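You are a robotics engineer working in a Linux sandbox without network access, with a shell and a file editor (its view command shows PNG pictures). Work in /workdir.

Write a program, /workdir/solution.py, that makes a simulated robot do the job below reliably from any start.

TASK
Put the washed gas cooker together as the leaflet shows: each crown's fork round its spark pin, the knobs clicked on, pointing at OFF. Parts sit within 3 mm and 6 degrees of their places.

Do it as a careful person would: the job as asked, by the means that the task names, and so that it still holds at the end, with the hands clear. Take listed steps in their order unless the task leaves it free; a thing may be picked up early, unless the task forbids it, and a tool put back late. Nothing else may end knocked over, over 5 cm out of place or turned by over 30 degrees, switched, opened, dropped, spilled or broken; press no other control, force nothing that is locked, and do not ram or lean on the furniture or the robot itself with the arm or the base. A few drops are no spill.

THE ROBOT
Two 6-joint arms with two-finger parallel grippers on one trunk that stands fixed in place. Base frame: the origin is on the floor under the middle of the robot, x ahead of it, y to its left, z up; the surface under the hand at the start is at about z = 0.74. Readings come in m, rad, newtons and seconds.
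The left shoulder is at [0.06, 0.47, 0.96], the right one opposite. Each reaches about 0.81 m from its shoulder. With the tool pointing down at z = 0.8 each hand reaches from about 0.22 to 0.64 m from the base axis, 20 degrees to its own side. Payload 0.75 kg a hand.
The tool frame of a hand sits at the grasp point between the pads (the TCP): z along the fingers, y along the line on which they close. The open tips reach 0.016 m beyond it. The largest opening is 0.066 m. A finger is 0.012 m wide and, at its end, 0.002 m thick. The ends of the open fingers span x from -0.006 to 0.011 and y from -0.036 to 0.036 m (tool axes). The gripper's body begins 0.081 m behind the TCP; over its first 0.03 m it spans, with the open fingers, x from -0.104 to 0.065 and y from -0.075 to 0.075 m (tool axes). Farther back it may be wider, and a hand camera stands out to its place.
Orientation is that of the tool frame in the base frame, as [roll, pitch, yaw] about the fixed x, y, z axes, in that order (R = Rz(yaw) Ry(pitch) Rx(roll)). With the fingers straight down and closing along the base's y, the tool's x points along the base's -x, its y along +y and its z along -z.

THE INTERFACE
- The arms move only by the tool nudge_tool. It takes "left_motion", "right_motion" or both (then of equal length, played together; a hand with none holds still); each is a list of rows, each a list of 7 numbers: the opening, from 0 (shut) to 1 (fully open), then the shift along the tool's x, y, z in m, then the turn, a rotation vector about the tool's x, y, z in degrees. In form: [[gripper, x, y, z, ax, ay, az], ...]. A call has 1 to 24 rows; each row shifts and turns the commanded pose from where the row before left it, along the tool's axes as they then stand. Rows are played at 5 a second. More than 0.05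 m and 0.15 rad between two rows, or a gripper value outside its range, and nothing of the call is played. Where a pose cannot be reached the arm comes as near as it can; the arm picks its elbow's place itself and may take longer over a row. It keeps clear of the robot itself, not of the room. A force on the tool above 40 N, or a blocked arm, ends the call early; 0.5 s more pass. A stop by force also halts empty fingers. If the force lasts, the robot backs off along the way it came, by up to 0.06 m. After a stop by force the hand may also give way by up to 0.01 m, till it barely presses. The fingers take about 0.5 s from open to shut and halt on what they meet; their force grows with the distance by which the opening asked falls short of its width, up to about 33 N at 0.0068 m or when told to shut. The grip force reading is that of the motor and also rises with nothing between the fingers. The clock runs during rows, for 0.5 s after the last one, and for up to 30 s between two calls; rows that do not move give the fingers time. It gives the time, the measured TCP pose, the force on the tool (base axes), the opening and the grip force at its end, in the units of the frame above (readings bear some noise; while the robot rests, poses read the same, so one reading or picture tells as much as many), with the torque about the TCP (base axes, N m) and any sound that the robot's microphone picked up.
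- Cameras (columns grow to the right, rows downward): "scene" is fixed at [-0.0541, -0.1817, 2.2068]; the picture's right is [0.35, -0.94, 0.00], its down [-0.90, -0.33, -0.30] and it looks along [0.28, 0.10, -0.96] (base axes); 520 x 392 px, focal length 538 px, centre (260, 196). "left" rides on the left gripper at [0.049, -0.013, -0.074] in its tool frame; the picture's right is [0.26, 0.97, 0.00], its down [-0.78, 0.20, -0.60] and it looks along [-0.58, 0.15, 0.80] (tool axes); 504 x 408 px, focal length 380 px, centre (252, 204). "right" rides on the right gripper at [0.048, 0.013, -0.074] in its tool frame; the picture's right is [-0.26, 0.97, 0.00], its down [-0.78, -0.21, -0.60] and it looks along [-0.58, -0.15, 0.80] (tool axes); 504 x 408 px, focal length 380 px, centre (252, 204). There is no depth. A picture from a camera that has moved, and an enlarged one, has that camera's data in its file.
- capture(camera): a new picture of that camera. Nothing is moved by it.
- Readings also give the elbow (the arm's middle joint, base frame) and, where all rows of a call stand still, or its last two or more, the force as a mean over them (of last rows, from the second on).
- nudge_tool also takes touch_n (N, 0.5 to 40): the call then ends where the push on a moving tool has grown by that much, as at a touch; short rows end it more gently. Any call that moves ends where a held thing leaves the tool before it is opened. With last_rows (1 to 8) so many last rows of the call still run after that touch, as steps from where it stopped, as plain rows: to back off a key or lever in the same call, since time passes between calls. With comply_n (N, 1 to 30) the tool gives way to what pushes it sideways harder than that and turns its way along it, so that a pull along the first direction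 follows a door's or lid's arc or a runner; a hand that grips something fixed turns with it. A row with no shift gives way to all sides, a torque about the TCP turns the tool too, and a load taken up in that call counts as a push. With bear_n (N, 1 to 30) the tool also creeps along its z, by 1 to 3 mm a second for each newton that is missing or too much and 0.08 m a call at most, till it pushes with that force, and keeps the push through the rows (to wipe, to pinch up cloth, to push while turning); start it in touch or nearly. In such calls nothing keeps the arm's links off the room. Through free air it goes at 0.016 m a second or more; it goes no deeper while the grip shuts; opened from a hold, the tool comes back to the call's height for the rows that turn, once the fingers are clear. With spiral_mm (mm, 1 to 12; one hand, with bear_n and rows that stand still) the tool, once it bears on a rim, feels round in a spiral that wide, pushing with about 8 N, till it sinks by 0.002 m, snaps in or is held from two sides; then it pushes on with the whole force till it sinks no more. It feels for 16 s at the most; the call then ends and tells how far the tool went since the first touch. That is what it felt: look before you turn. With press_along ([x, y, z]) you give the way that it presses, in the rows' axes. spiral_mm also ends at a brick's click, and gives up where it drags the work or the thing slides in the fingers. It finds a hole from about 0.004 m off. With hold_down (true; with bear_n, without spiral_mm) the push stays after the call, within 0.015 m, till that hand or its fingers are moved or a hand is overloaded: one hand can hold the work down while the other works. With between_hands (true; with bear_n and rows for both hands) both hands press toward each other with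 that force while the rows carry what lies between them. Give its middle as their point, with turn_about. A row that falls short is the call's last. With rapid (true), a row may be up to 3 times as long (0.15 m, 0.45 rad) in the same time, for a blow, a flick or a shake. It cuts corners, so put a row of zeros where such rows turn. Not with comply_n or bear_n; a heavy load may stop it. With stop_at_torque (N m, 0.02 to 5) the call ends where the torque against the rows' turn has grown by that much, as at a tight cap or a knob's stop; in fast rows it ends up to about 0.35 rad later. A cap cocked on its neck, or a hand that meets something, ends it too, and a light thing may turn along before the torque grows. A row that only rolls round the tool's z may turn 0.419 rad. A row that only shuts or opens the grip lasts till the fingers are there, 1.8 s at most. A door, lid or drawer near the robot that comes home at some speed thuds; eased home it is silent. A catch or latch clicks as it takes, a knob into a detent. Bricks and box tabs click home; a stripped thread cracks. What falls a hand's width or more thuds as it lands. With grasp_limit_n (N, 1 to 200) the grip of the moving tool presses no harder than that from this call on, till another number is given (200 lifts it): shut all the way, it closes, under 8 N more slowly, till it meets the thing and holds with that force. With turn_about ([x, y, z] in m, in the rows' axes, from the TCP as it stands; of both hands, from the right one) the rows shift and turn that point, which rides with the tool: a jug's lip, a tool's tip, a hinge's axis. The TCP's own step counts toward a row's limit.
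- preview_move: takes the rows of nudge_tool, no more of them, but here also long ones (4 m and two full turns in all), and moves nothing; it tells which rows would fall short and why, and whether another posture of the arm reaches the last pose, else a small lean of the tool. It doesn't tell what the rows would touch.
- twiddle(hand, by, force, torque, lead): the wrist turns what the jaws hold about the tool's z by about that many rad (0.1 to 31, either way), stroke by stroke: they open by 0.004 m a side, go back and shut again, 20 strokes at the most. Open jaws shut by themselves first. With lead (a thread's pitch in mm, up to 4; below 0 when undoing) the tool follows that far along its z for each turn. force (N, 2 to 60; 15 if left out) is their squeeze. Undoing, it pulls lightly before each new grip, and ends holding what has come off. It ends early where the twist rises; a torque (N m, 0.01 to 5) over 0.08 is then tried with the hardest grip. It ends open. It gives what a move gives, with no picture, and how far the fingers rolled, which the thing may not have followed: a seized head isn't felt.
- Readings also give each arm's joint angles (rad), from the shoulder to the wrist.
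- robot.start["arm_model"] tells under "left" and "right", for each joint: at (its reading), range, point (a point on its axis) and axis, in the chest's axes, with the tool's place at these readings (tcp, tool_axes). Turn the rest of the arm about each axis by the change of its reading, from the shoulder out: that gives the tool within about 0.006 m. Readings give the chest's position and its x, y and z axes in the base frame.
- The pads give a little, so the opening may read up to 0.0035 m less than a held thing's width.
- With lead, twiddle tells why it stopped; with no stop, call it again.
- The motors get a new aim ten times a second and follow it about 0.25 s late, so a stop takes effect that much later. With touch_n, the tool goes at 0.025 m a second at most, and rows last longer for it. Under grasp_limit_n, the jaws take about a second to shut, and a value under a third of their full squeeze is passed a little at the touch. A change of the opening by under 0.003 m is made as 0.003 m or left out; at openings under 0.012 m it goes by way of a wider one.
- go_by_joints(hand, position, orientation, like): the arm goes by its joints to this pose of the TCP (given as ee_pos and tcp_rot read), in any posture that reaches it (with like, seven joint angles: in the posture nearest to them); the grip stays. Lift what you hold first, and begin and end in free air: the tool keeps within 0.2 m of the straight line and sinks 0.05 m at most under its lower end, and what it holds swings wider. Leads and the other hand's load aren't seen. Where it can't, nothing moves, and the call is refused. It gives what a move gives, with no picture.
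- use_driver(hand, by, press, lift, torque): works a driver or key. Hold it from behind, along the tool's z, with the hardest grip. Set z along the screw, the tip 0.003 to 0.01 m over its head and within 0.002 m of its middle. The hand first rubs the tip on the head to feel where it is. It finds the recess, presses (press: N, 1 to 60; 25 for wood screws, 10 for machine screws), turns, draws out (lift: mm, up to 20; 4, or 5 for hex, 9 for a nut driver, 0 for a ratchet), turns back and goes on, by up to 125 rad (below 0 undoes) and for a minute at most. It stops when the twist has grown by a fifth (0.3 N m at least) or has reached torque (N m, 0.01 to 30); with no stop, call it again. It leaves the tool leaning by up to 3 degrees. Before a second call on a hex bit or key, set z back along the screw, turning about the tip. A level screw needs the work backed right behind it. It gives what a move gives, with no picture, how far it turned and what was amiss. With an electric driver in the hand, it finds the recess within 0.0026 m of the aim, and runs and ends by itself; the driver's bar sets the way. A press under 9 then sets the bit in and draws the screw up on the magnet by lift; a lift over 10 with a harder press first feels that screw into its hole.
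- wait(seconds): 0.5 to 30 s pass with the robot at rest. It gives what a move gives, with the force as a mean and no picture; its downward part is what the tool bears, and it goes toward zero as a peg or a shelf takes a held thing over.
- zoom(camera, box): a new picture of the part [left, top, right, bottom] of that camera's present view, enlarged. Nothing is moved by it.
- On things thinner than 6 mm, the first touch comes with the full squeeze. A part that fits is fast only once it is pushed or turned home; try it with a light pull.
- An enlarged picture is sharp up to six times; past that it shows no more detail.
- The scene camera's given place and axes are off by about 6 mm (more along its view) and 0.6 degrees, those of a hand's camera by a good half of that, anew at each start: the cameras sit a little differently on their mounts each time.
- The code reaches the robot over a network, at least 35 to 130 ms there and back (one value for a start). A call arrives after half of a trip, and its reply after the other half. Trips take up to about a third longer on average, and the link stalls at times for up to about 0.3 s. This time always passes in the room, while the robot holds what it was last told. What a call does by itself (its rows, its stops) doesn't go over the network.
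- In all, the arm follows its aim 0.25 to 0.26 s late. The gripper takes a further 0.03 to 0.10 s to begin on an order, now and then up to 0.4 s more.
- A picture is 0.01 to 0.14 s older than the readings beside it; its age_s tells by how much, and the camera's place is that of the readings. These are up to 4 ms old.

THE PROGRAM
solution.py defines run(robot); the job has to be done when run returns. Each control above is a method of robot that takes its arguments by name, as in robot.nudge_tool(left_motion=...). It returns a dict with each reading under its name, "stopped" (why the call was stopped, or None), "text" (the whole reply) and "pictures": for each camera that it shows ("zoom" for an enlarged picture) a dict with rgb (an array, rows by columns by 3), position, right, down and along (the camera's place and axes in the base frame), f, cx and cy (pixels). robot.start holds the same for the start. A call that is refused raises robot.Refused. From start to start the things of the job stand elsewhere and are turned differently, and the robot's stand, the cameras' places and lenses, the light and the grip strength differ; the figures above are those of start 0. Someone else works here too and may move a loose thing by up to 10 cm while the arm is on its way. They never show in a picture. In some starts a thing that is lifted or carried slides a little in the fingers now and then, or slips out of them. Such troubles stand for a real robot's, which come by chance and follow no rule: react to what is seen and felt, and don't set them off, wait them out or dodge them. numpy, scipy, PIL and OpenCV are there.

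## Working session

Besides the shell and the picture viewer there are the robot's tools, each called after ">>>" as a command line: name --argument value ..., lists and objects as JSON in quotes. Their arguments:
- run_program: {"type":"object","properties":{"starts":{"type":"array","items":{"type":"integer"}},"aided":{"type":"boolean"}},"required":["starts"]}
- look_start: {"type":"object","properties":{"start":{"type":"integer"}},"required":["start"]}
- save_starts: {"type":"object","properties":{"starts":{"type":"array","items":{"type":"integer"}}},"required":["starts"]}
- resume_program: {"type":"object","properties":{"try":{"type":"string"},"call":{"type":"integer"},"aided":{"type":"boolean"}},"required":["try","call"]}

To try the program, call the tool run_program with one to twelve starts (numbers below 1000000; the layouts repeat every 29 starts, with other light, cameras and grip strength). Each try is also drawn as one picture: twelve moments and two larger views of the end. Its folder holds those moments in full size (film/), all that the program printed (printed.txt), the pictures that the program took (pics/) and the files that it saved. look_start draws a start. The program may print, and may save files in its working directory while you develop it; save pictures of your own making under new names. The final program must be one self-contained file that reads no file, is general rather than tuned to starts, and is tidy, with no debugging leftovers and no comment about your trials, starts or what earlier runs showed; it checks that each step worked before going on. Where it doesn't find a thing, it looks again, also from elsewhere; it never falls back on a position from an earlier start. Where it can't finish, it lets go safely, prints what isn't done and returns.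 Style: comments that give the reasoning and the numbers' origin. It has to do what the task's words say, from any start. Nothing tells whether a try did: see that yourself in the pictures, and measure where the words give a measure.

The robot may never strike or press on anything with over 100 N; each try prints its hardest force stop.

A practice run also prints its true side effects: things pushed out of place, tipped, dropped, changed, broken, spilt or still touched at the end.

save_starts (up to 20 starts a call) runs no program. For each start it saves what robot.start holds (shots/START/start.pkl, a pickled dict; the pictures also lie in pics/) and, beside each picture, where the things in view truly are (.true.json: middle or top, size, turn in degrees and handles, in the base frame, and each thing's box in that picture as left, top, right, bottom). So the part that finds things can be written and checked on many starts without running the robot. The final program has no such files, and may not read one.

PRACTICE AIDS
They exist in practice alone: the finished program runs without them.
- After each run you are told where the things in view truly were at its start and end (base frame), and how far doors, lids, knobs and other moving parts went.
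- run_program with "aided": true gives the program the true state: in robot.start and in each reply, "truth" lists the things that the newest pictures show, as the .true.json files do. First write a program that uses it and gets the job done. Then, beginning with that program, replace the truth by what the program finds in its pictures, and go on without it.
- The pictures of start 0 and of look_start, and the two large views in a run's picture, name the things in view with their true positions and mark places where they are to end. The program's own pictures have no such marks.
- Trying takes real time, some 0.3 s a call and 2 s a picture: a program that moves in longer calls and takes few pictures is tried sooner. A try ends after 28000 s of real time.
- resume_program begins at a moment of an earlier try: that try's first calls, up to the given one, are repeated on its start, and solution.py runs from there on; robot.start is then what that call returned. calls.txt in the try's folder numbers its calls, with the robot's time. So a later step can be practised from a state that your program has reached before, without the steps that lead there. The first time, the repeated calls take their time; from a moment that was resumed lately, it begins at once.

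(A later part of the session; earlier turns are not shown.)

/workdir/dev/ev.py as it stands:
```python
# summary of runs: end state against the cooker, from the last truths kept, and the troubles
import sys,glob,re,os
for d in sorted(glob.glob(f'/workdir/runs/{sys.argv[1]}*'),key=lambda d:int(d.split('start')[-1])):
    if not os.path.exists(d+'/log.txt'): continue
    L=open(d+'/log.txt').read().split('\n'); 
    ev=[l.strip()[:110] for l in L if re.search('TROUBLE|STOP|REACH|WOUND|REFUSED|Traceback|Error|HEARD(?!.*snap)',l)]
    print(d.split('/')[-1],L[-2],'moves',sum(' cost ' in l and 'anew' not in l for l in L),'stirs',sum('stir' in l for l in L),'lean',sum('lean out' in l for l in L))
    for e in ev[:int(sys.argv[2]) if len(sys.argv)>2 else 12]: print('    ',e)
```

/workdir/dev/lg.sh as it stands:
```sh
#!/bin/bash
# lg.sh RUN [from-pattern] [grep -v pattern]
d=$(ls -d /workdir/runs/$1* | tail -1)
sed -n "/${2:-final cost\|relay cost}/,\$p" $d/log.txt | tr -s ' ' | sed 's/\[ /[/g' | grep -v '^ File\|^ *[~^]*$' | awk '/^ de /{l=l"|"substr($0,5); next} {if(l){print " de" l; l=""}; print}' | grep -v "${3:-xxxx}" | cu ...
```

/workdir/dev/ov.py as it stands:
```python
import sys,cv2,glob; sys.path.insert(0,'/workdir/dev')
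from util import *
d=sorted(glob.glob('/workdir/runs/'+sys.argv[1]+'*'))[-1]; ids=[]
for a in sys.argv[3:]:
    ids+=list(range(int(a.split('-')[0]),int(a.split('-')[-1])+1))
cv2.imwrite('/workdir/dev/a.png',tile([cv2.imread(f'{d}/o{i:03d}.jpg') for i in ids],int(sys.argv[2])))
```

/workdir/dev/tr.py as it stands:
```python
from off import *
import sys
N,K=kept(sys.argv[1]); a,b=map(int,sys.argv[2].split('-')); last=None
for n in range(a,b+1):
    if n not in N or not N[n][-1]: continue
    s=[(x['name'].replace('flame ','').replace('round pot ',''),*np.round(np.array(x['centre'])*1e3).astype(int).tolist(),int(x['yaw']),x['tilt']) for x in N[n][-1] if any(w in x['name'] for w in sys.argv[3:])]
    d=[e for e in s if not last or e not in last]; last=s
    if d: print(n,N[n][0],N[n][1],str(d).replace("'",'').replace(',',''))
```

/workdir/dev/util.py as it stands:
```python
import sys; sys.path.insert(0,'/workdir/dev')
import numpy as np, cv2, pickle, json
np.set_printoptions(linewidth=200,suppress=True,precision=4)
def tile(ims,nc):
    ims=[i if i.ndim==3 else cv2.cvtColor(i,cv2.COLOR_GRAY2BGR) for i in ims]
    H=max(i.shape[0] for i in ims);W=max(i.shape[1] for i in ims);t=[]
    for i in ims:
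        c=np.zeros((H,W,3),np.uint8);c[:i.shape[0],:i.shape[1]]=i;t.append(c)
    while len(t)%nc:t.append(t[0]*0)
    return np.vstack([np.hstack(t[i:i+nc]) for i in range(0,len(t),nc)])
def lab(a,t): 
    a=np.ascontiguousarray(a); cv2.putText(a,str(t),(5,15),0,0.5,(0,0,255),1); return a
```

>>> run_program --starts '[7,8,9,10,11,12,14,15,16,17,18,19]' --aided true

```text
start 7: the program ran to its end; ended at 984 s after 743 calls; force stops 0; side effects: none; picture: runs/029_start7/film.png
truly, at the start (base frame, m): table-top gas cooker middle [0.366, -0.015, 0.781], turned 94.0 degrees; large flame crown middle [0.617, -0.251, 0.75], turned -176.0 degrees; large flame cap middle [0.48, -0.559, 0.746], turned -10.0 degrees; round pot support middle [0.351, 0.335, 0.763], turned 13.0 degrees; small flame crown middle [0.568, 0.205, 0.75], turned -60.0 degrees; small flame cap middle [0.563, -0.106, 0.746], turned -62.0 degrees; round pot support middle [0.582, 0.38, 0.763], turned -39.0 degrees; medium flame crown middle [0.563, 0.091, 0.75], turned -153.0 degrees; medium flame cap middle [0.555, 0.008, 0.746], turned -99.0 degrees; round pot support middle [0.282, -0.475, 0.763], turned 138.0 degrees; gas knob middle [0.434, -0.347, 0.753], turned -11.0 degrees; gas knob middle [0.463, -0.42, 0.753], turned 100.0 degrees; gas knob middle [0.623, -0.398, 0.753], turned -61.0 degrees
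truly, at the end (base frame, m): table-top gas cooker middle [0.366, -0.015, 0.781], turned 94.0 degrees; large flame crown middle [0.361, -0.181, 0.815], turned 91.0 degrees; large flame cap middle [0.367, -0.181, 0.826], turned 45.0 degrees; round pot support middle [0.355, -0.015, 0.821], turned 5.0 degrees; small flame crown middle [0.349, -0.017, 0.815], turned 94.0 degrees; small flame cap middle [0.355, -0.016, 0.826], turned -43.0 degrees; round pot support middle [0.345, 0.149, 0.821], turned -86.0 degrees; medium flame crown middle [0.337, 0.149, 0.815], turned 94.0 degrees; medium flame cap middle [0.343, 0.15, 0.826], turned 38.0 degrees; round pot support middle [0.366, -0.181, 0.821], turned -177.0 degrees; gas knob middle [0.458, -0.009, 0.813], turned 94.0 degrees; gas knob middle [0.469, -0.173, 0.813], turned 95.0 degrees; gas knob middle [0.447, 0.156, 0.813], turned 93.0 degrees
medium cap: the left arm stopped: stopped in row 5 (left hand): the held thing left the tool; the commanded pose is now the measured one

start 8: the program ran to its end; ended at 949 s after 672 calls; force stops 0; side effects: none; picture: runs/029_start8/film.png
truly, at the start (base frame, m): table-top gas cooker middle [0.376, 0.021, 0.781], turned -89.0 degrees; large flame crown middle [0.644, -0.036, 0.75], turned -46.0 degrees; large flame cap middle [0.549, -0.061, 0.746], turned -6.0 degrees; round pot support middle [0.36, 0.443, 0.763], turned -87.0 degrees; small flame crown middle [0.571, 0.279, 0.75], turned 101.0 degrees; small flame cap middle [0.602, 0.099, 0.746], turned -113.0 degrees; round pot support middle [0.652, 0.403, 0.763], turned 170.0 degrees; medium flame crown middle [0.584, 0.184, 0.75], turned -82.0 degrees; medium flame cap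 middle [0.58, -0.147, 0.746], turned -119.0 degrees; round pot support middle [0.369, -0.349, 0.763], turned -130.0 degrees; gas knob middle [0.599, -0.299, 0.753], turned 35.0 degrees; gas knob middle [0.5, -0.355, 0.753], turned 75.0 degrees; gas knob middle [0.604, -0.23, 0.753], turned 42.0 degrees
truly, at the end (base frame, m): table-top gas cooker middle [0.376, 0.021, 0.781], turned -89.0 degrees; large flame crown middle [0.39, 0.187, 0.815], turned -89.0 degrees; large flame cap middle [0.384, 0.187, 0.826], turned 40.0 degrees; round pot support middle [0.386, 0.186, 0.821], turned 1.0 degrees; small flame crown middle [0.393, 0.021, 0.815], turned -91.0 degrees; small flame cap middle [0.388, 0.02, 0.826], turned -132.0 degrees; round pot support middle [0.388, 0.021, 0.821], turned 92.0 degrees; medium flame crown middle [0.397, -0.144, 0.815], turned -90.0 degrees; medium flame cap middle [0.392, -0.144, 0.826], turned -103.0 degrees; round pot support middle [0.392, -0.143, 0.821], turned -90.0 degrees; gas knob middle [0.284, 0.019, 0.813], turned -89.0 degrees; gas knob middle [0.287, -0.146, 0.813], turned -88.0 degrees; gas knob middle [0.281, 0.184, 0.813], turned -89.0 degrees

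start 9: the program ran to its end; ended at 1192 s after 839 calls; force stops 0; side effects: none; picture: runs/029_start9/film.png
truly, at the start (base frame, m): table-top gas cooker middle [0.313, 0.144, 0.781], turned -90.0 degrees; large flame crown middle [0.528, -0.044, 0.75], turned -36.0 degrees; large flame cap middle [0.454, -0.164, 0.746], turned -109.0 degrees; round pot support middle [0.293, 0.496, 0.763], turned 100.0 degrees; small flame crown middle [0.602, 0.292, 0.75], turned -166.0 degrees; small flame cap middle [0.538, 0.399, 0.746], turned 152.0 degrees; round pot support middle [0.468, 0.549, 0.763], turned 171.0 degrees; medium flame crown middle [0.507, 0.229, 0.75], turned -76.0 degrees; medium flame cap middle [0.494, 0.313, 0.746], turned -93.0 degrees; round pot support middle [0.284, -0.227, 0.763], turned 161.0 degrees; gas knob middle [0.425, -0.252, 0.753], turned 152.0 degrees; gas knob middle [0.539, -0.307, 0.753], turned 53.0 degrees; gas knob middle [0.661, -0.138, 0.753], turned -48.0 degrees
truly, at the end (base frame, m): table-top gas cooker middle [0.313, 0.144, 0.781], turned -90.0 degrees; large flame crown middle [0.331, 0.309, 0.815], turned -90.0 degrees; large flame cap middle [0.326, 0.308, 0.826], turned -65.0 degrees; round pot support middle [0.327, 0.143, 0.821], turned 90.0 degrees; small flame crown middle [0.331, 0.143, 0.815], turned -91.0 degrees; small flame cap middle [0.325, 0.143, 0.826], turned 106.0 degrees; round pot support middle [0.325, 0.309, 0.821], turned 90.0 degrees; medium flame crown middle [0.331, -0.021, 0.815], turned -92.0 degrees; medium flame cap middle [0.327, -0.021, 0.826], turned -133.0 degrees; round pot support middle [0.326, -0.021, 0.821], turned -180.0 degrees; gas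 knob middle [0.222, 0.309, 0.813], turned -91.0 degrees; gas knob middle [0.221, -0.021, 0.813], turned -89.0 degrees; gas knob middle [0.221, 0.144, 0.813], turned -92.0 degrees

start 10: the program ran to its end; ended at 1013 s after 717 calls; force stops 0; side effects: none; picture: runs/029_start10/film.png
truly, at the start (base frame, m): table-top gas cooker middle [0.381, -0.032, 0.781], turned -88.0 degrees; large flame crown middle [0.591, -0.16, 0.75], turned -63.0 degrees; large flame cap middle [0.638, -0.055, 0.746], turned -178.0 degrees; round pot support middle [0.442, 0.32, 0.763], turned -97.0 degrees; small flame crown middle [0.588, 0.182, 0.75], turned 111.0 degrees; small flame cap middle [0.627, -0.256, 0.746], turned -159.0 degrees; round pot support middle [0.636, 0.296, 0.763], turned -101.0 degrees; medium flame crown middle [0.597, 0.062, 0.75], turned 139.0 degrees; medium flame cap middle [0.562, -0.035, 0.746], turned -81.0 degrees; round pot support middle [0.308, -0.42, 0.763], turned 45.0 degrees; gas knob middle [0.453, -0.361, 0.753], turned 28.0 degrees; gas knob middle [0.447, -0.438, 0.753], turned 7.0 degrees; gas knob middle [0.558, -0.342, 0.753], turned 131.0 degrees
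truly, at the end (base frame, m): table-top gas cooker middle [0.381, -0.032, 0.781], turned -88.0 degrees; large flame crown middle [0.393, 0.134, 0.815], turned -87.0 degrees; large flame cap middle [0.388, 0.134, 0.826], turned -153.0 degrees; round pot support middle [0.387, 0.133, 0.821], turned -88.0 degrees; small flame crown middle [0.4, -0.032, 0.815], turned -88.0 degrees; small flame cap middle [0.395, -0.032, 0.826], turned -132.0 degrees; round pot support middle [0.394, -0.032, 0.821], turned -88.0 degrees; medium flame crown middle [0.405, -0.196, 0.815], turned -90.0 degrees; medium flame cap middle [0.4, -0.196, 0.826], turned -93.0 degrees; round pot support middle [0.4, -0.196, 0.821], turned 91.0 degrees; gas knob middle [0.289, -0.035, 0.813], turned -86.0 degrees; gas knob middle [0.295, -0.2, 0.813], turned -86.0 degrees; gas knob middle [0.283, 0.129, 0.813], turned -89.0 degrees
large cap: it is not where it was

start 11: the program ran to its end; ended at 931 s after 632 calls; force stops 0; side effects: none; picture: runs/029_start11/film.png
truly, at the start (base frame, m): table-top gas cooker middle [0.378, -0.104, 0.781], turned -84.0 degrees; large flame crown middle [0.629, -0.249, 0.75], turned -97.0 degrees; large flame cap middle [0.623, -0.36, 0.746], turned -104.0 degrees; round pot support middle [0.32, 0.269, 0.763], turned -112.0 degrees; small flame crown middle [0.597, 0.099, 0.75], turned 115.0 degrees; small flame cap middle [0.567, -0.11, 0.746], turned 83.0 degrees; round pot support middle [0.583, 0.313, 0.763], turned -153.0 degrees; medium flame crown middle [0.623, 0.013, 0.75], turned 58.0 degrees; medium flame cap middle [0.64, -0.084, 0.746], turned 4.0 degrees; round pot support middle [0.349, -0.463, 0.763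], turned 92.0 degrees; gas knob middle [0.484, -0.416, 0.753], turned -19.0 degrees; gas knob middle [0.549, -0.574, 0.753], turned -177.0 degrees; gas knob middle [0.543, -0.405, 0.753], turned -40.0 degrees
truly, at the end (base frame, m): table-top gas cooker middle [0.378, -0.104, 0.781], turned -84.0 degrees; large flame crown middle [0.377, 0.061, 0.815], turned -83.0 degrees; large flame cap middle [0.371, 0.06, 0.826], turned -52.0 degrees; round pot support middle [0.391, -0.104, 0.821], turned -173.0 degrees; small flame crown middle [0.396, -0.103, 0.815], turned -85.0 degrees; small flame cap middle [0.391, -0.104, 0.826], turned 95.0 degrees; round pot support middle [0.373, 0.06, 0.821], turned -174.0 degrees; medium flame crown middle [0.414, -0.266, 0.815], turned -83.0 degrees; medium flame cap middle [0.408, -0.265, 0.826], turned -110.0 degrees; round pot support middle [0.408, -0.268, 0.821], turned -174.0 degrees; gas knob middle [0.287, -0.115, 0.813], turned -82.0 degrees; gas knob middle [0.306, -0.279, 0.813], turned -83.0 degrees; gas knob middle [0.268, 0.049, 0.813], turned -83.0 degrees
small crown: it is not where it was

start 12: the program ran to its end; ended at 989 s after 716 calls; force stops 1, the hardest at 40 N; side effects: none; picture: runs/029_start12/film.png
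truly, at the start (base frame, m): table-top gas cooker middle [0.313, -0.061, 0.781], turned -90.0 degrees; large flame crown middle [0.587, -0.143, 0.75], turned -20.0 degrees; large flame cap middle [0.531, -0.283, 0.746], turned 105.0 degrees; round pot support middle [0.289, 0.336, 0.763], turned 177.0 degrees; small flame crown middle [0.491, 0.112, 0.75], turned -125.0 degrees; small flame cap middle [0.499, -0.179, 0.746], turned 57.0 degrees; round pot support middle [0.536, 0.343, 0.763], turned 69.0 degrees; medium flame crown middle [0.493, -0.058, 0.75], turned -130.0 degrees; medium flame cap middle [0.591, 0.152, 0.746], turned -83.0 degrees; round pot support middle [0.257, -0.423, 0.763], turned -92.0 degrees; gas knob middle [0.501, -0.41, 0.753], turned 73.0 degrees; gas knob middle [0.418, -0.455, 0.753], turned 133.0 degrees; gas knob middle [0.457, -0.349, 0.753], turned -78.0 degrees; leaflet middle [0.757, 0.003, 0.873], turned -90.0 degrees
truly, at the end (base frame, m): table-top gas cooker middle [0.313, -0.061, 0.781], turned -90.0 degrees; large flame crown middle [0.332, 0.103, 0.815], turned -91.0 degrees; large flame cap middle [0.327, 0.104, 0.826], turned 159.0 degrees; round pot support middle [0.326, -0.061, 0.821], turned 179.0 degrees; small flame crown middle [0.33, -0.061, 0.815], turned -90.0 degrees; small flame cap middle [0.325, -0.062, 0.826], turned 83.0 degrees; round pot support middle [0.327, 0.104, 0.821], turned -1.0 degrees; medium flame crown middle [0.329, -0.227, 0.815], turned -91.0 degrees; medium flame cap middle [0.324, -0.228, 0.826], turned -149.0 degrees; round pot support middle [0.324, -0.226, 0.821], turned 88.0 degrees; gas knob middle [0.221, -0.06, 0.813], turned -89.0 degrees; gas knob middle [0.219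, -0.225, 0.813], turned -89.0 degrees; gas knob middle [0.222, 0.105, 0.813], turned -91.0 degrees
medium cap: it is not where it was
knob: the right arm stopped: stopped in row 1 (right hand): the force on the tool passed its limit at 40 N (the readings are from after the stop); the commanded pose is now the measured one

start 14: the program ran to its end; ended at 969 s after 712 calls; force stops 0; side effects: none; picture: runs/029_start14/film.png
truly, at the start (base frame, m): table-top gas cooker middle [0.316, 0.03, 0.781], turned -90.0 degrees; large flame crown middle [0.604, -0.063, 0.75], turned -111.0 degrees; large flame cap middle [0.593, -0.255, 0.746], turned 77.0 degrees; round pot support middle [0.359, 0.373, 0.763], turned 107.0 degrees; small flame crown middle [0.522, 0.221, 0.75], turned -80.0 degrees; small flame cap middle [0.513, -0.108, 0.746], turned 8.0 degrees; round pot support middle [0.536, 0.36, 0.763], turned -28.0 degrees; medium flame crown middle [0.5, 0.147, 0.75], turned -72.0 degrees; medium flame cap middle [0.531, 0.034, 0.746], turned -64.0 degrees; round pot support middle [0.278, -0.353, 0.763], turned -89.0 degrees; gas knob middle [0.323, -0.256, 0.753], turned -94.0 degrees; gas knob middle [0.412, -0.348, 0.753], turned -89.0 degrees; gas knob middle [0.526, -0.21, 0.753], turned 178.0 degrees
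truly, at the end (base frame, m): table-top gas cooker middle [0.316, 0.03, 0.781], turned -90.0 degrees; large flame crown middle [0.333, 0.196, 0.815], turned -90.0 degrees; large flame cap middle [0.328, 0.197, 0.826], turned 92.0 degrees; round pot support middle [0.327, 0.194, 0.821], turned 90.0 degrees; small flame crown middle [0.333, 0.03, 0.815], turned -91.0 degrees; small flame cap middle [0.328, 0.03, 0.826], turned 29.0 degrees; round pot support middle [0.328, 0.032, 0.821], turned -89.0 degrees; medium flame crown middle [0.335, -0.135, 0.815], turned -87.0 degrees; medium flame cap middle [0.33, -0.136, 0.826], turned -89.0 degrees; round pot support middle [0.331, -0.135, 0.821], turned 180.0 degrees; gas knob middle [0.223, 0.195, 0.813], turned -90.0 degrees; gas knob middle [0.225, -0.135, 0.813], turned -89.0 degrees; gas knob middle [0.224, 0.03, 0.813], turned -89.0 degrees
medium crown: the fingers did not close on it
pot support: the left arm stopped: stopped in row 4 (left hand): the held thing left the tool; the commanded pose is now the measured one

start 15: the program ran to its end; ended at 1215 s after 853 calls; force stops 0; side effects: none; picture: runs/029_start15/film.png
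truly, at the start (base frame, m): table-top gas cooker middle [0.371, -0.048, 0.781], turned -91.0 degrees; large flame crown middle [0.568, -0.189, 0.75], turned 101.0 degrees; large flame cap middle [0.584, -0.277, 0.746], turned -175.0 degrees; round pot support middle [0.372, 0.368, 0.763], turned 131.0 degrees; small flame crown middle [0.642, 0.178, 0.75], turned 145.0 degrees; small flame cap middle [0.562, -0.073, 0.746], turned 94.0 degrees; round pot support middle [0.579, 0.344, 0.763], turned 122.0 degrees; medium flame crown middle [0.648, 0.047, 0.75], turned 125.0 degrees; medium flame cap middle [0.55, 0.096, 0.746], turned 64.0 degrees; round pot support middle [0.322, -0.479, 0.763], turned 34.0 degrees; gas knob middle [0.323, -0.356, 0.753], turned -57.0 degrees; gas knob middle [0.451, -0.37, 0.753], turned -117.0 degrees; gas knob middle [0.597, -0.356, 0.753], turned 69.0 degrees
truly, at the end (base frame, m): table-top gas cooker middle [0.371, -0.048, 0.781], turned -91.0 degrees; large flame crown middle [0.392, 0.116, 0.815], turned -93.0 degrees; large flame cap middle [0.385, 0.116, 0.826], turned -126.0 degrees; round pot support middle [0.385, 0.116, 0.821], turned 0.0 degrees; small flame crown middle [0.388, -0.049, 0.815], turned -89.0 degrees; small flame cap middle [0.382, -0.049, 0.826], turned 103.0 degrees; round pot support middle [0.383, -0.049, 0.821], turned 89.0 degrees; medium flame crown middle [0.385, -0.214, 0.815], turned -92.0 degrees; medium flame cap middle [0.379, -0.215, 0.826], turned 39.0 degrees; round pot support middle [0.38, -0.214, 0.821], turned -1.0 degrees; gas knob middle [0.279, -0.047, 0.813], turned -89.0 degrees; gas knob middle [0.276, -0.211, 0.813], turned -90.0 degrees; gas knob middle [0.283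, 0.118, 0.813], turned -92.0 degrees

start 16: the program ran to its end; ended at 1081 s after 767 calls; force stops 0; side effects: none; picture: runs/029_start16/film.png
truly, at the start (base frame, m): table-top gas cooker middle [0.383, 0.06, 0.781], turned -90.0 degrees; large flame crown middle [0.555, -0.124, 0.75], turned 166.0 degrees; large flame cap middle [0.629, 0.065, 0.746], turned 90.0 degrees; round pot support middle [0.352, 0.446, 0.763], turned -5.0 degrees; small flame crown middle [0.558, 0.276, 0.75], turned -145.0 degrees; small flame cap middle [0.555, 0.02, 0.746], turned 109.0 degrees; round pot support middle [0.534, 0.418, 0.763], turned -59.0 degrees; medium flame crown middle [0.636, 0.149, 0.75], turned -174.0 degrees; medium flame cap middle [0.548, 0.111, 0.746], turned -103.0 degrees; round pot support middle [0.31, -0.32, 0.763], turned -101.0 degrees; gas knob middle [0.475, -0.257, 0.753], turned 125.0 degrees; gas knob middle [0.445, -0.442, 0.753], turned -137.0 degrees; gas knob middle [0.641, -0.177, 0.753], turned -9.0 degrees
truly, at the end (base frame, m): table-top gas cooker middle [0.383, 0.059, 0.781], turned -90.0 degrees; large flame crown middle [0.4, 0.225, 0.815], turned -92.0 degrees; large flame cap middle [0.394, 0.226, 0.826], turned -54.0 degrees; round pot support middle [0.393, 0.225, 0.821], turned 90.0 degrees; small flame crown middle [0.4, 0.06, 0.815], turned -93.0 degrees; small flame cap middle [0.393, 0.061, 0.826], turned 118.0 degrees; round pot support middle [0.395, 0.059, 0.821], turned -90.0 degrees; medium flame crown middle [0.401, -0.106, 0.815], turned -91.0 degrees; medium flame cap middle [0.395, -0.106, 0.826], turned -154.0 degrees; round pot support middle [0.396, -0.105, 0.821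], turned -91.0 degrees; gas knob middle [0.291, 0.059, 0.813], turned -90.0 degrees; gas knob middle [0.291, -0.106, 0.813], turned -89.0 degrees; gas knob middle [0.29, 0.224, 0.813], turned -91.0 degrees

start 17: the program ran to its end; ended at 493 s after 518 calls; force stops 0; side effects: none; picture: runs/029_start17/film.png
truly, at the start (base frame, m): table-top gas cooker middle [0.325, 0.065, 0.781], turned -87.0 degrees; large flame crown middle [0.546, -0.124, 0.75], turned 149.0 degrees; large flame cap middle [0.489, -0.379, 0.746], turned -60.0 degrees; round pot support middle [0.333, 0.42, 0.763], turned -91.0 degrees; small flame crown middle [0.573, 0.295, 0.75], turned -83.0 degrees; small flame cap middle [0.528, 0.204, 0.746], turned -82.0 degrees; round pot support middle [0.52, 0.447, 0.763], turned 63.0 degrees; medium flame crown middle [0.614, 0.176, 0.75], turned 145.0 degrees; medium flame cap middle [0.505, 0.064, 0.746], turned -71.0 degrees; round pot support middle [0.295, -0.423, 0.763], turned -11.0 degrees; gas knob middle [0.328, -0.253, 0.753], turned -76.0 degrees; gas knob middle [0.483, -0.261, 0.753], turned 150.0 degrees; gas knob middle [0.635, -0.198, 0.753], turned -65.0 degrees
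truly, at the end (base frame, m): 
medium crown: it is not where it was
medium crown: no grasp reaches it
medium crown: no grasp reaches it
large crown: no grasp reaches it
large crown: no grasp reaches it
large crown: no grasp reaches it
medium crown: no grasp reaches it
medium crown: no grasp reaches it
medium crown: no grasp reaches it
large crown: no grasp reaches it
large crown: no grasp reaches it
large crown: no grasp reaches it
medium crown: no grasp reaches it
medium crown: no grasp reaches it
large crown: no grasp reaches it
large crown: no grasp reaches it
Not done: a medium crown is not on its seat.
Not done: a large crown is not on its seat.
Not done: a small cap is not on its seat.
Not done: a medium cap is not on its seat.
Not done: a large cap is not on its seat.
Not done: a pot support is not on its seat.
Not done: a pot support is not on its seat.
Not done: a pot support is not on its seat.
Not done: a knob is not on its seat.
Not done: a knob is not on its seat.
Not done: a knob is not on its seat.

start 18: the program ran to its end; ended at 980 s after 730 calls; force stops 0; side effects: none; picture: runs/029_start18/film.png
truly, at the start (base frame, m): table-top gas cooker middle [0.333, 0.01, 0.781], turned -90.0 degrees; large flame crown middle [0.521, -0.151, 0.75], turned -66.0 degrees; large flame cap middle [0.624, -0.266, 0.746], turned 157.0 degrees; round pot support middle [0.285, 0.372, 0.763], turned -119.0 degrees; small flame crown middle [0.453, 0.3, 0.75], turned 97.0 degrees; small flame cap middle [0.61, -0.151, 0.746], turned 130.0 degrees; round pot support middle [0.631, 0.351, 0.763], turned 2.0 degrees; medium flame crown middle [0.605, 0.119, 0.75], turned -72.0 degrees; medium flame cap middle [0.525, -0.024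, 0.746], turned -180.0 degrees; round pot support middle [0.279, -0.388, 0.763], turned -60.0 degrees; gas knob middle [0.401, -0.287, 0.753], turned -72.0 degrees; gas knob middle [0.516, -0.3, 0.753], turned -96.0 degrees; gas knob middle [0.487, -0.355, 0.753], turned 17.0 degrees
truly, at the end (base frame, m): table-top gas cooker middle [0.333, 0.01, 0.781], turned -90.0 degrees; large flame crown middle [0.35, 0.175, 0.815], turned -89.0 degrees; large flame cap middle [0.343, 0.175, 0.826], turned -114.0 degrees; round pot support middle [0.345, 0.175, 0.821], turned -90.0 degrees; small flame crown middle [0.351, 0.01, 0.815], turned -92.0 degrees; small flame cap middle [0.345, 0.01, 0.826], turned 160.0 degrees; round pot support middle [0.345, 0.01, 0.821], turned 0.0 degrees; medium flame crown middle [0.35, -0.155, 0.815], turned -89.0 degrees; medium flame cap middle [0.344, -0.155, 0.826], turned -170.0 degrees; round pot support middle [0.346, -0.154, 0.821], turned 92.0 degrees; gas knob middle [0.241, 0.175, 0.813], turned -91.0 degrees; gas knob middle [0.241, 0.01, 0.813], turned -89.0 degrees; gas knob middle [0.241, -0.155, 0.813], turned -89.0 degrees

start 19: the program ran to its end; ended at 1106 s after 802 calls; force stops 0; side effects: none; picture: runs/029_start19/film.png
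truly, at the start (base frame, m): table-top gas cooker middle [0.364, -0.069, 0.781], turned -89.0 degrees; large flame crown middle [0.59, -0.173, 0.75], turned -90.0 degrees; large flame cap middle [0.644, -0.315, 0.746], turned 81.0 degrees; round pot support middle [0.309, 0.317, 0.763], turned -152.0 degrees; small flame crown middle [0.65, 0.045, 0.75], turned -27.0 degrees; small flame cap middle [0.562, -0.257, 0.746], turned -56.0 degrees; round pot support middle [0.623, 0.305, 0.763], turned -123.0 degrees; medium flame crown middle [0.542, 0.123, 0.75], turned 32.0 degrees; medium flame cap middle [0.604, -0.061, 0.746], turned 26.0 degrees; round pot support middle [0.354, -0.476, 0.763], turned -159.0 degrees; gas knob middle [0.474, -0.361, 0.753], turned 86.0 degrees; gas knob middle [0.61, -0.512, 0.753], turned 75.0 degrees; gas knob middle [0.529, -0.386, 0.753], turned 164.0 degrees
truly, at the end (base frame, m): table-top gas cooker middle [0.364, -0.069, 0.781], turned -89.0 degrees; large flame crown middle [0.378, 0.097, 0.815], turned -91.0 degrees; large flame cap middle [0.373, 0.097, 0.826], turned 130.0 degrees; round pot support middle [0.373, 0.097, 0.821], turned -89.0 degrees; small flame crown middle [0.382, -0.069, 0.815], turned -88.0 degrees; small flame cap middle [0.377, -0.07, 0.826], turned -25.0 degrees; round pot support middle [0.377, -0.069, 0.821], turned -179.0 degrees; medium flame crown middle [0.385, -0.234, 0.815], turned -87.0 degrees; medium flame cap middle [0.379, -0.234, 0.826], turned -95.0 degrees; round pot support middle [0.38, -0.235, 0.821], turned -88.0 degrees; gas knob middle [0.269, 0.094, 0.813], turned -89.0 degrees; gas knob middle [0.276, -0.236, 0.813], turned -87.0 degrees; gas knob middle [0.272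, -0.071, 0.813], turned -89.0 degrees
small crown: the left arm stopped: stopped in row 10 (left hand): the held thing left the tool; the commanded pose is now the measured one
medium crown: it is not seen in the fingers
```

```bash
cd /workdir/dev; cp -r src src_029; python ev.py 029 5; ./lg.sh 029_start17 'sizes' '^ de\|stir\|sink\|blob' 150 | head -60
```

```text
029_start7 calls 743 real 1350 moves 17 stirs 22 lean 0
     STOP 271 stopped in row 5 (left hand): the held thing left the tool; the commanded pose is now the measured on
     TROUBLE medium cap the left arm stopped: stopped in row 5 (left hand): the held thing left the tool; the comma
029_start8 calls 672 real 1317 moves 17 stirs 13 lean 0
029_start9 calls 839 real 1631 moves 20 stirs 24 lean 0
029_start10 calls 717 real 1406 moves 19 stirs 24 lean 0
     TROUBLE large cap it is not where it was
029_start11 calls 632 real 1294 moves 16 stirs 21 lean 0
     TROUBLE small crown it is not where it was
029_start12 calls 716 real 1432 moves 16 stirs 26 lean 2
     TROUBLE medium cap it is not where it was
     STOP 569 stopped in row 1 (right hand): the force on the tool passed its limit at 40 N (the readings are from 
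     TROUBLE knob the right arm stopped: stopped in row 1 (right hand): the force on the tool passed its limit at 4
029_start14 calls 712 real 1361 moves 17 stirs 19 lean 0
     TROUBLE medium crown the fingers did not close on it
     STOP 453 stopped in row 4 (left hand): the held thing left the tool; the commanded pose is now the measured on
     TROUBLE pot support the left arm stopped: stopped in row 4 (left hand): the held thing left the tool; the comm
029_start15 calls 853 real 1616 moves 19 stirs 22 lean 0
029_start16 calls 767 real 1574 moves 18 stirs 37 lean 0
029_start17 calls 518 real 914 moves 3 stirs 2 lean 0
     TROUBLE medium crown it is not where it was
     TROUBLE medium crown no grasp reaches it
     TROUBLE medium crown no grasp reaches it
     TROUBLE large crown no grasp reaches it
     TROUBLE large crown no grasp reaches it
029_start18 calls 730 real 1377 moves 18 stirs 17 lean 0
029_start19 calls 802 real 1564 moves 20 stirs 30 lean 24
     STOP 66 stopped in row 10 (left hand): the held thing left the tool; the commanded pose is now the measured on
     TROUBLE small crown the left arm stopped: stopped in row 10 (left hand): the held thing left the tool; the com
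     TROUBLE medium crown it is not seen in the fingers
     STOP 187 stopped in row 1 (right hand): the held thing left the tool; the commanded pose is now the measured o
 sizes ['medium', 'large', 'small'] [[9.0, 19.0, 13.0], [193.0, 218.0, 337.0], [209.0, 88.0, 52.0]] [0.46, 0.46, 0.29, 0.66, 0.63, 0.46, 0.55, 0.7, 0.
 [1/c33] align share 0.64 hits 599 [2.3 2. -12.8 1. 0.7 0.3]
 [2/c35] seen large cap share 0.81 hits 65 [0.7 -0.4 0.3 -0. -0. 0. ]
 [3/c36] seen small crown share 0.64 hits 266 [-3.4 -2.3 0.1 0. -0.1 7.3]
 [4/c37] seen knob share 0.76 hits 147 [-0.3 1.1 0.1 0. 0. 26. ]
 [5/c38] seen small cap share 0.98 hits 78 [2.3 -1.7 0. -0. -0. 0. ]
 [6/c39] seen medium crown share 0.61 hits 263 [-2.1 1.7 0.2 0.1 -0. -124.6]
 [7/c40] seen medium cap share 0.98 hits 78 [2.3 1.1 0.1 -0. -0. 0. ]
 [8/c41] seen knob share 0.72 hits 133 [-0.2 0.1 0.1 -0. -0. -121.4]
 [9/c42] seen large crown share 0.52 hits 223 [0.4 3.1 0.1 0. -0. -122.1]
 [10/c43] seen knob share 0.74 hits 127 [2.6 -1.2 0.1 -0. 0. 12.2]
 [11/c44] seen pot support share 0.48 hits 214 [1.9 -0.8 0.8 -0.2 -0.2 62.6]
 [12/c45] seen pot support share 0.58 hits 197 [2.8 -2.6 0. 0.1 -0.1 78.3]
small crown left final cost 0.0 lean 0 grip 0 t=40
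 [13/c69] find small crown share 0.59 hits 230 [-5.9 2.7 0.4 -0. 0.2 -1.4]
 anew left True cost 0.0 lean 0 1.43
 at grasp [-0.2 -0.3 -0.2 0.5 1.3 0.3] tip [-0.4 -0.3 0.2]
 width 40.7 42.0
 [14/c80] held small crown share 0.48 hits 165 [-0.5 0.7 0.8 0.4 -0.6 -0.3]
 [15/c82] held small crown share 0.43 hits 151 [-0. 0.1 0.2 0.2 -0.2 -0.3]
 [16/c82] cooker share 0.66 hits 66 [-0.4 -2. -0.5 -0.1 0.2 0.2]
 [17/c87] held small crown share 0.50 hits 174 [0.2 -0.2 -0.3 -0.5 -0.1 0.1]
 [18/c87] cooker share 0.55 hits 32 [0.8 -1.2 -0.8 -0.1 -0. -0.2]
 hover [0.3 -1.6 13.2 -0.1 0.1 -0.6]
 mouth [0.9 -2.1 10.4 -0. 0.1 -0.6]
 end [-0.5 -0.1 1.9 0.8 0.7 -0.4]
 opened [-0.1 0. 0. ]
 [19/c96] check small crown share 0.59 hits 222 [1.2 0.5 -3.4 -0.4 -1.5 1.5]
 [20/c96] cooker share 0.65 hits 82 [-0.9 -1.3 -0.7 -0.4 -0.1 0.3]
 OFF SEAT [0.1 0.1 -0.5 -0. -0.9] 1.63
medium crown left final cost 1.9 lean 20 grip 0 t=137
 [21/c98] find medium crown share 0.55 hits 237 [2.7 -6.1 -0.7 -0.1 0.1 0.7]
 anew left True cost 1.8 lean 20 0.69
 at grasp [1.4 1.9 2.6 -0.9 1.1 -0.1] tip [-0.7 2.1 -2.9]
 width 48.6 50.0
 [22/c110] held medium crown share 0.47 hits 172 [0.7 -1. 0.4 0.1 0. 3.1]
 [23/c112] held medium crown share 0.52 hits 191 [-0.2 0.1 -0.1 0.1 0.2 2.6]
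 [24/c112] cooker share 0.08 hits 7 [0. 0. 0. -0. -0. -0.]
 [25/c117] held medium crown share 0.52 hits 190 [-0. 0.1 -0. 0.2 -0. -0.1]
 [26/c117] cooker share 0.09 hits 5 [0. -0. 0. 0. -0. 0.]
 hover [4.2 -3.1 16.7 0.5 0.7 -0.5]
 mouth [0.7 -0. 10.4 1.2 1.7 -0.4]
 end [-4.1 2.4 1.6 2. 3.6 -0.5]
 opened [0.3 -0.5 0.2]
 [27/c128] check medium crown share 0.13 hits 58 [6.3 -2.1 -2.1 -2.7 -9.1 1.9]
 [28/c131] check medium crown share 0.12 hits 49 [0.1 1.4 -5.1 5.8 -4.7 -25.8]
 [29/c133] check medium crown share 0.14 hits 57 [-1. 3.4 3.4 7.6 7. -129.9]
medium crown left final cost 0.0 lean 0 grip 0 t=186
 [30/c135] find medium crown share 0.13 hits 52 [2.6 19.4 0.9 -4.9 0.6 129.5]
TROUBLE medium crown it is not where it was
 opened [0.6 0.1 0.2]
 [31/c184] seen medium crown share 0.46 hits 90 [-1.8 -3. 1.5 -6.3 -2.7 -10. ]
TROUBLE medium crown no grasp reaches it
 opened [0.7 0.3 0.4]
 [32/c195] seen medium crown share 0.47 hits 187 [3.1 -1.1 -1.5 -1. -2.1 5.6]
TROUBLE medium crown no grasp reaches it
 opened [0. -0.2 0.4]
TROUBLE large crown no grasp reaches it
 [33/c237] seen large crown share 0.52 hits 220 [0.4 3.1 0.1 0. -0. -122.1]
TROUBLE large crown no grasp reaches it
```

View /workdir/runs/029_start17/film.png

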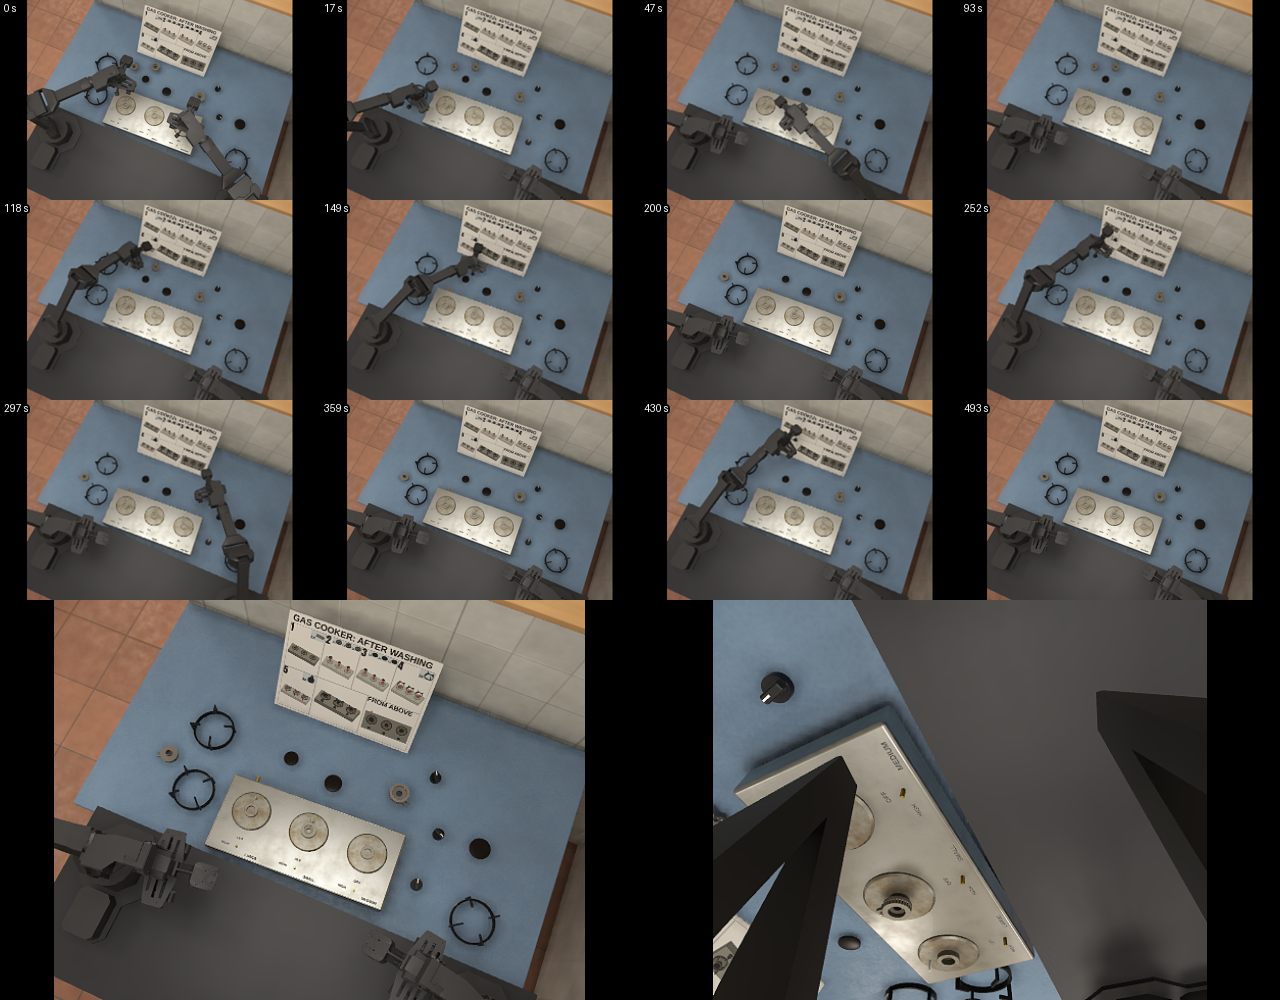

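```bash
cd /workdir/dev; grep -n -B16 -A14 "STOP 569" ../runs/029_start12/log.txt | grep -v " de " | tr -s ' ' | cut -c1-150; echo; grep -B12 -A22 "TROUBLE medium crown" ../runs/029_start19/log.txt | grep -v " de " | tr -s ' ' | cut -c1-150; grep -B3 "lean out" ../runs/029_start19/log.txt | grep -v "lean out\| de " | tr -s ' '| head -20
```

```text
528- mouth [ 0.3 2.2 17.4 1.9 1. -2.9]
529- stir [-0.6 0.4 16.4 1.5 1.2 -2.9] [-1.2 -4.5 10.3]
530- stir [-1.9 -2.6 15.4 0.8 1.3 -2.8] [-1.6 -4.6 13.2]
531- stir [-1.8 -2.2 15.2 0.8 1.3 -2.8] [-0.3 -6. 15.7]
532- stir [-3.5 -3.6 6.3 0.2 1.5 -2.8] [ 1.3 5.4 12. ]
533- press [ 5.3 18.7 8.7] [219.9 103.1 806.8] 
534- press [3.1 9.5 8.8] [220. 103.1 806.9] 
535- press [ 4.3 13.8 11. ] [220. 102.9 806.9] 
536- press [ 7.7 24.2 16.2] [220.1 102.8 806.9] 
537- press [ 5.8 17.1 16.2] [220.1 102.7 806.8] 
538- press [ 7.7 23.3 21.7] [220.2 102.7 806.8] 
539- press [ 1.7 5. 18.5] [220.4 102.2 806.8] 
540- press [ 2.4 7.2 20.6] [220.3 102.1 806.7] 
541: STOP 569 stopped in row 1 (right hand): the force on the tool passed its limit at 40 N (the readings are from after the stop); the commanded pose
542-TROUBLE knob the right arm stopped: stopped in row 1 (right hand): the force on the tool passed its limit at 40 N (the readings are from after the
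549- opened [-0.1 0.2 0. ]
550- blob [230. 4.] [('knob', 0.85, 96)]
551- [134/c584] seen knob share 0.85 hits 164 [-1.1 2.2 0.2 -0. 0. 38.8]
552-knob left final cost 0.2 lean 0 grip 0 t=671
553- [135/c587] find knob share 0.77 hits 139 [ 1.6 -0.3 -0.3 -0.4 -0.1 -2.9]
554- anew left True cost 0.2 lean 0 2.95

medium crown right final cost 0.0 lean 0 grip 0 t=249
 [32/c175] find medium crown share 0.50 hits 194 [-3.4 -0.5 -0.4 -0.1 -0.6 3.1]
 at grasp [-0.1 -1.5 0.8 -0.7 1.5 0.1] tip [ 1.3 -0.3 -0.7]
 width 48.1 50.0
 [33/c186] held medium crown share 0.14 hits 40 [ -2. -0.8 0.8 3. -23.2 4.6]
TROUBLE medium crown it is not seen in the fingers
 STOP 187 stopped in row 1 (right hand): the held thing left the tool; the commanded pose is now the measured one 306.5
 opened [ 0.1 -0. -0.1]
 blob [690. 332.] [('mown', 0.15, -86)]
 blob [630. 368.] [('mown', 0.16, -84)]
 blob [266. 348.] [('mown', 0.14, -92)]
 blob [478. 132.] [('mown', 0.12, -75)]
 blob [206. -88.] [('mown', 0.11, -95)]
 blob [ 202. -272.] [('mown', 0.14, -67)]
 blob [ 198. -388.] [('mown', 0.1, -86)]
 blob [ 198. -500.] [('mown', 0.09, -89)]
 blob [654. 256.] [('mown', 0.17, -74)]
 blob [198. 28.] [('mown', 0.1, -103)]
 blob [198. 232.] [('mown', 0.08, -109)]
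 blob [198. 276.] [('mown', 0.09, -110)]
 blob [198. 152.] [('mown', 0.1, -105)]
 blob [370. 320.] [('mown', 0.16, -83)]
 blob [198. 68.] [('mown', 0.08, -111)]
 blob [198. 196.] [('mown', 0.09, -108)]
 blob [586. 312.] [('mown', 0.14, -87)]
 blob [302. 260.] [('mown', 0.13, -96)]
 blob [198. 468.] [('mown', 0.09, -117)]
 blob [198. 556.] [('mown', 0.09, -118)]
 stir [ 0.5 -0.3 12.8 -0.1 -2.1 0. ] [-5.3 -9.2 -0.5]
 [85/c417] held large cap share 0.90 hits 52 [ 2.4 0.2 0.8 1.7 -10.5 -0.1]
 [86/c417] cooker share 0.74 hits 33 [-0.1 0.5 -0.6 0.2 0. -0.1]
--
 [87/c420] held large cap share 0.84 hits 49 [-0.1 0.1 0.2 0.2 0.1 0. ]
 [88/c420] cooker share 0.62 hits 64 [ 0.2 0.4 0. -0.2 -0. -0. ]
 hover [-20.9 -4. 5.8 0.7 -4.6 0.1]
```

```bash
cd /workdir/dev; ./lg.sh 029_start19 'c40[0-9]\] find large cap' 'xxx' 420 | awk '/lean out/{n++; next} {if(n){print " LEAN x" n; n=0}; print}' | head -34; python tr.py 029_start19 80-92 'large flame cap'; ./lg.sh 029_start12 'c53[0-9]\] find knob' 'press\|stir' 420 | head -18; python tr.py 029_start12 128-136 'gas knob' | cut -c1-200; python ov.py 029_start19 3 82 83 85 87 32 33
```

```text
80 cooker None [(large cap 374 96 873 132 1)]
81 held large cap [(large cap 374 95 831 133 3)]
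83 held large cap [(large cap 375 93 832 132 1)]
84 held large cap [(large cap 375 95 834 132 1)]
85 held large cap [(large cap 375 95 869 133 13)]
87 held large cap [(large cap 364 77 831 132 6)]
89 held large cap [(large cap 362 79 831 132 4)]
90 check large cap [(large cap 364 81 832 131 0)]
128 find knob [(gas knob 501 -410 753 73 0) (gas knob 220 -225 813 -89 0) (gas knob 457 -349 753 -78 0)]
129 held knob [(gas knob 459 -350 792 -77 1)]
130 held knob [(gas knob 236 91 839 -89 5)]
132 held knob [(gas knob 232 93 826 -90 13)]
134 seen knob [(gas knob 219 -225 813 -89 0) (gas knob 227 5 811 -53 0)]
136 held knob [(gas knob 220 -225 813 -89 0) (gas knob 228 4 848 -55 1)]
```

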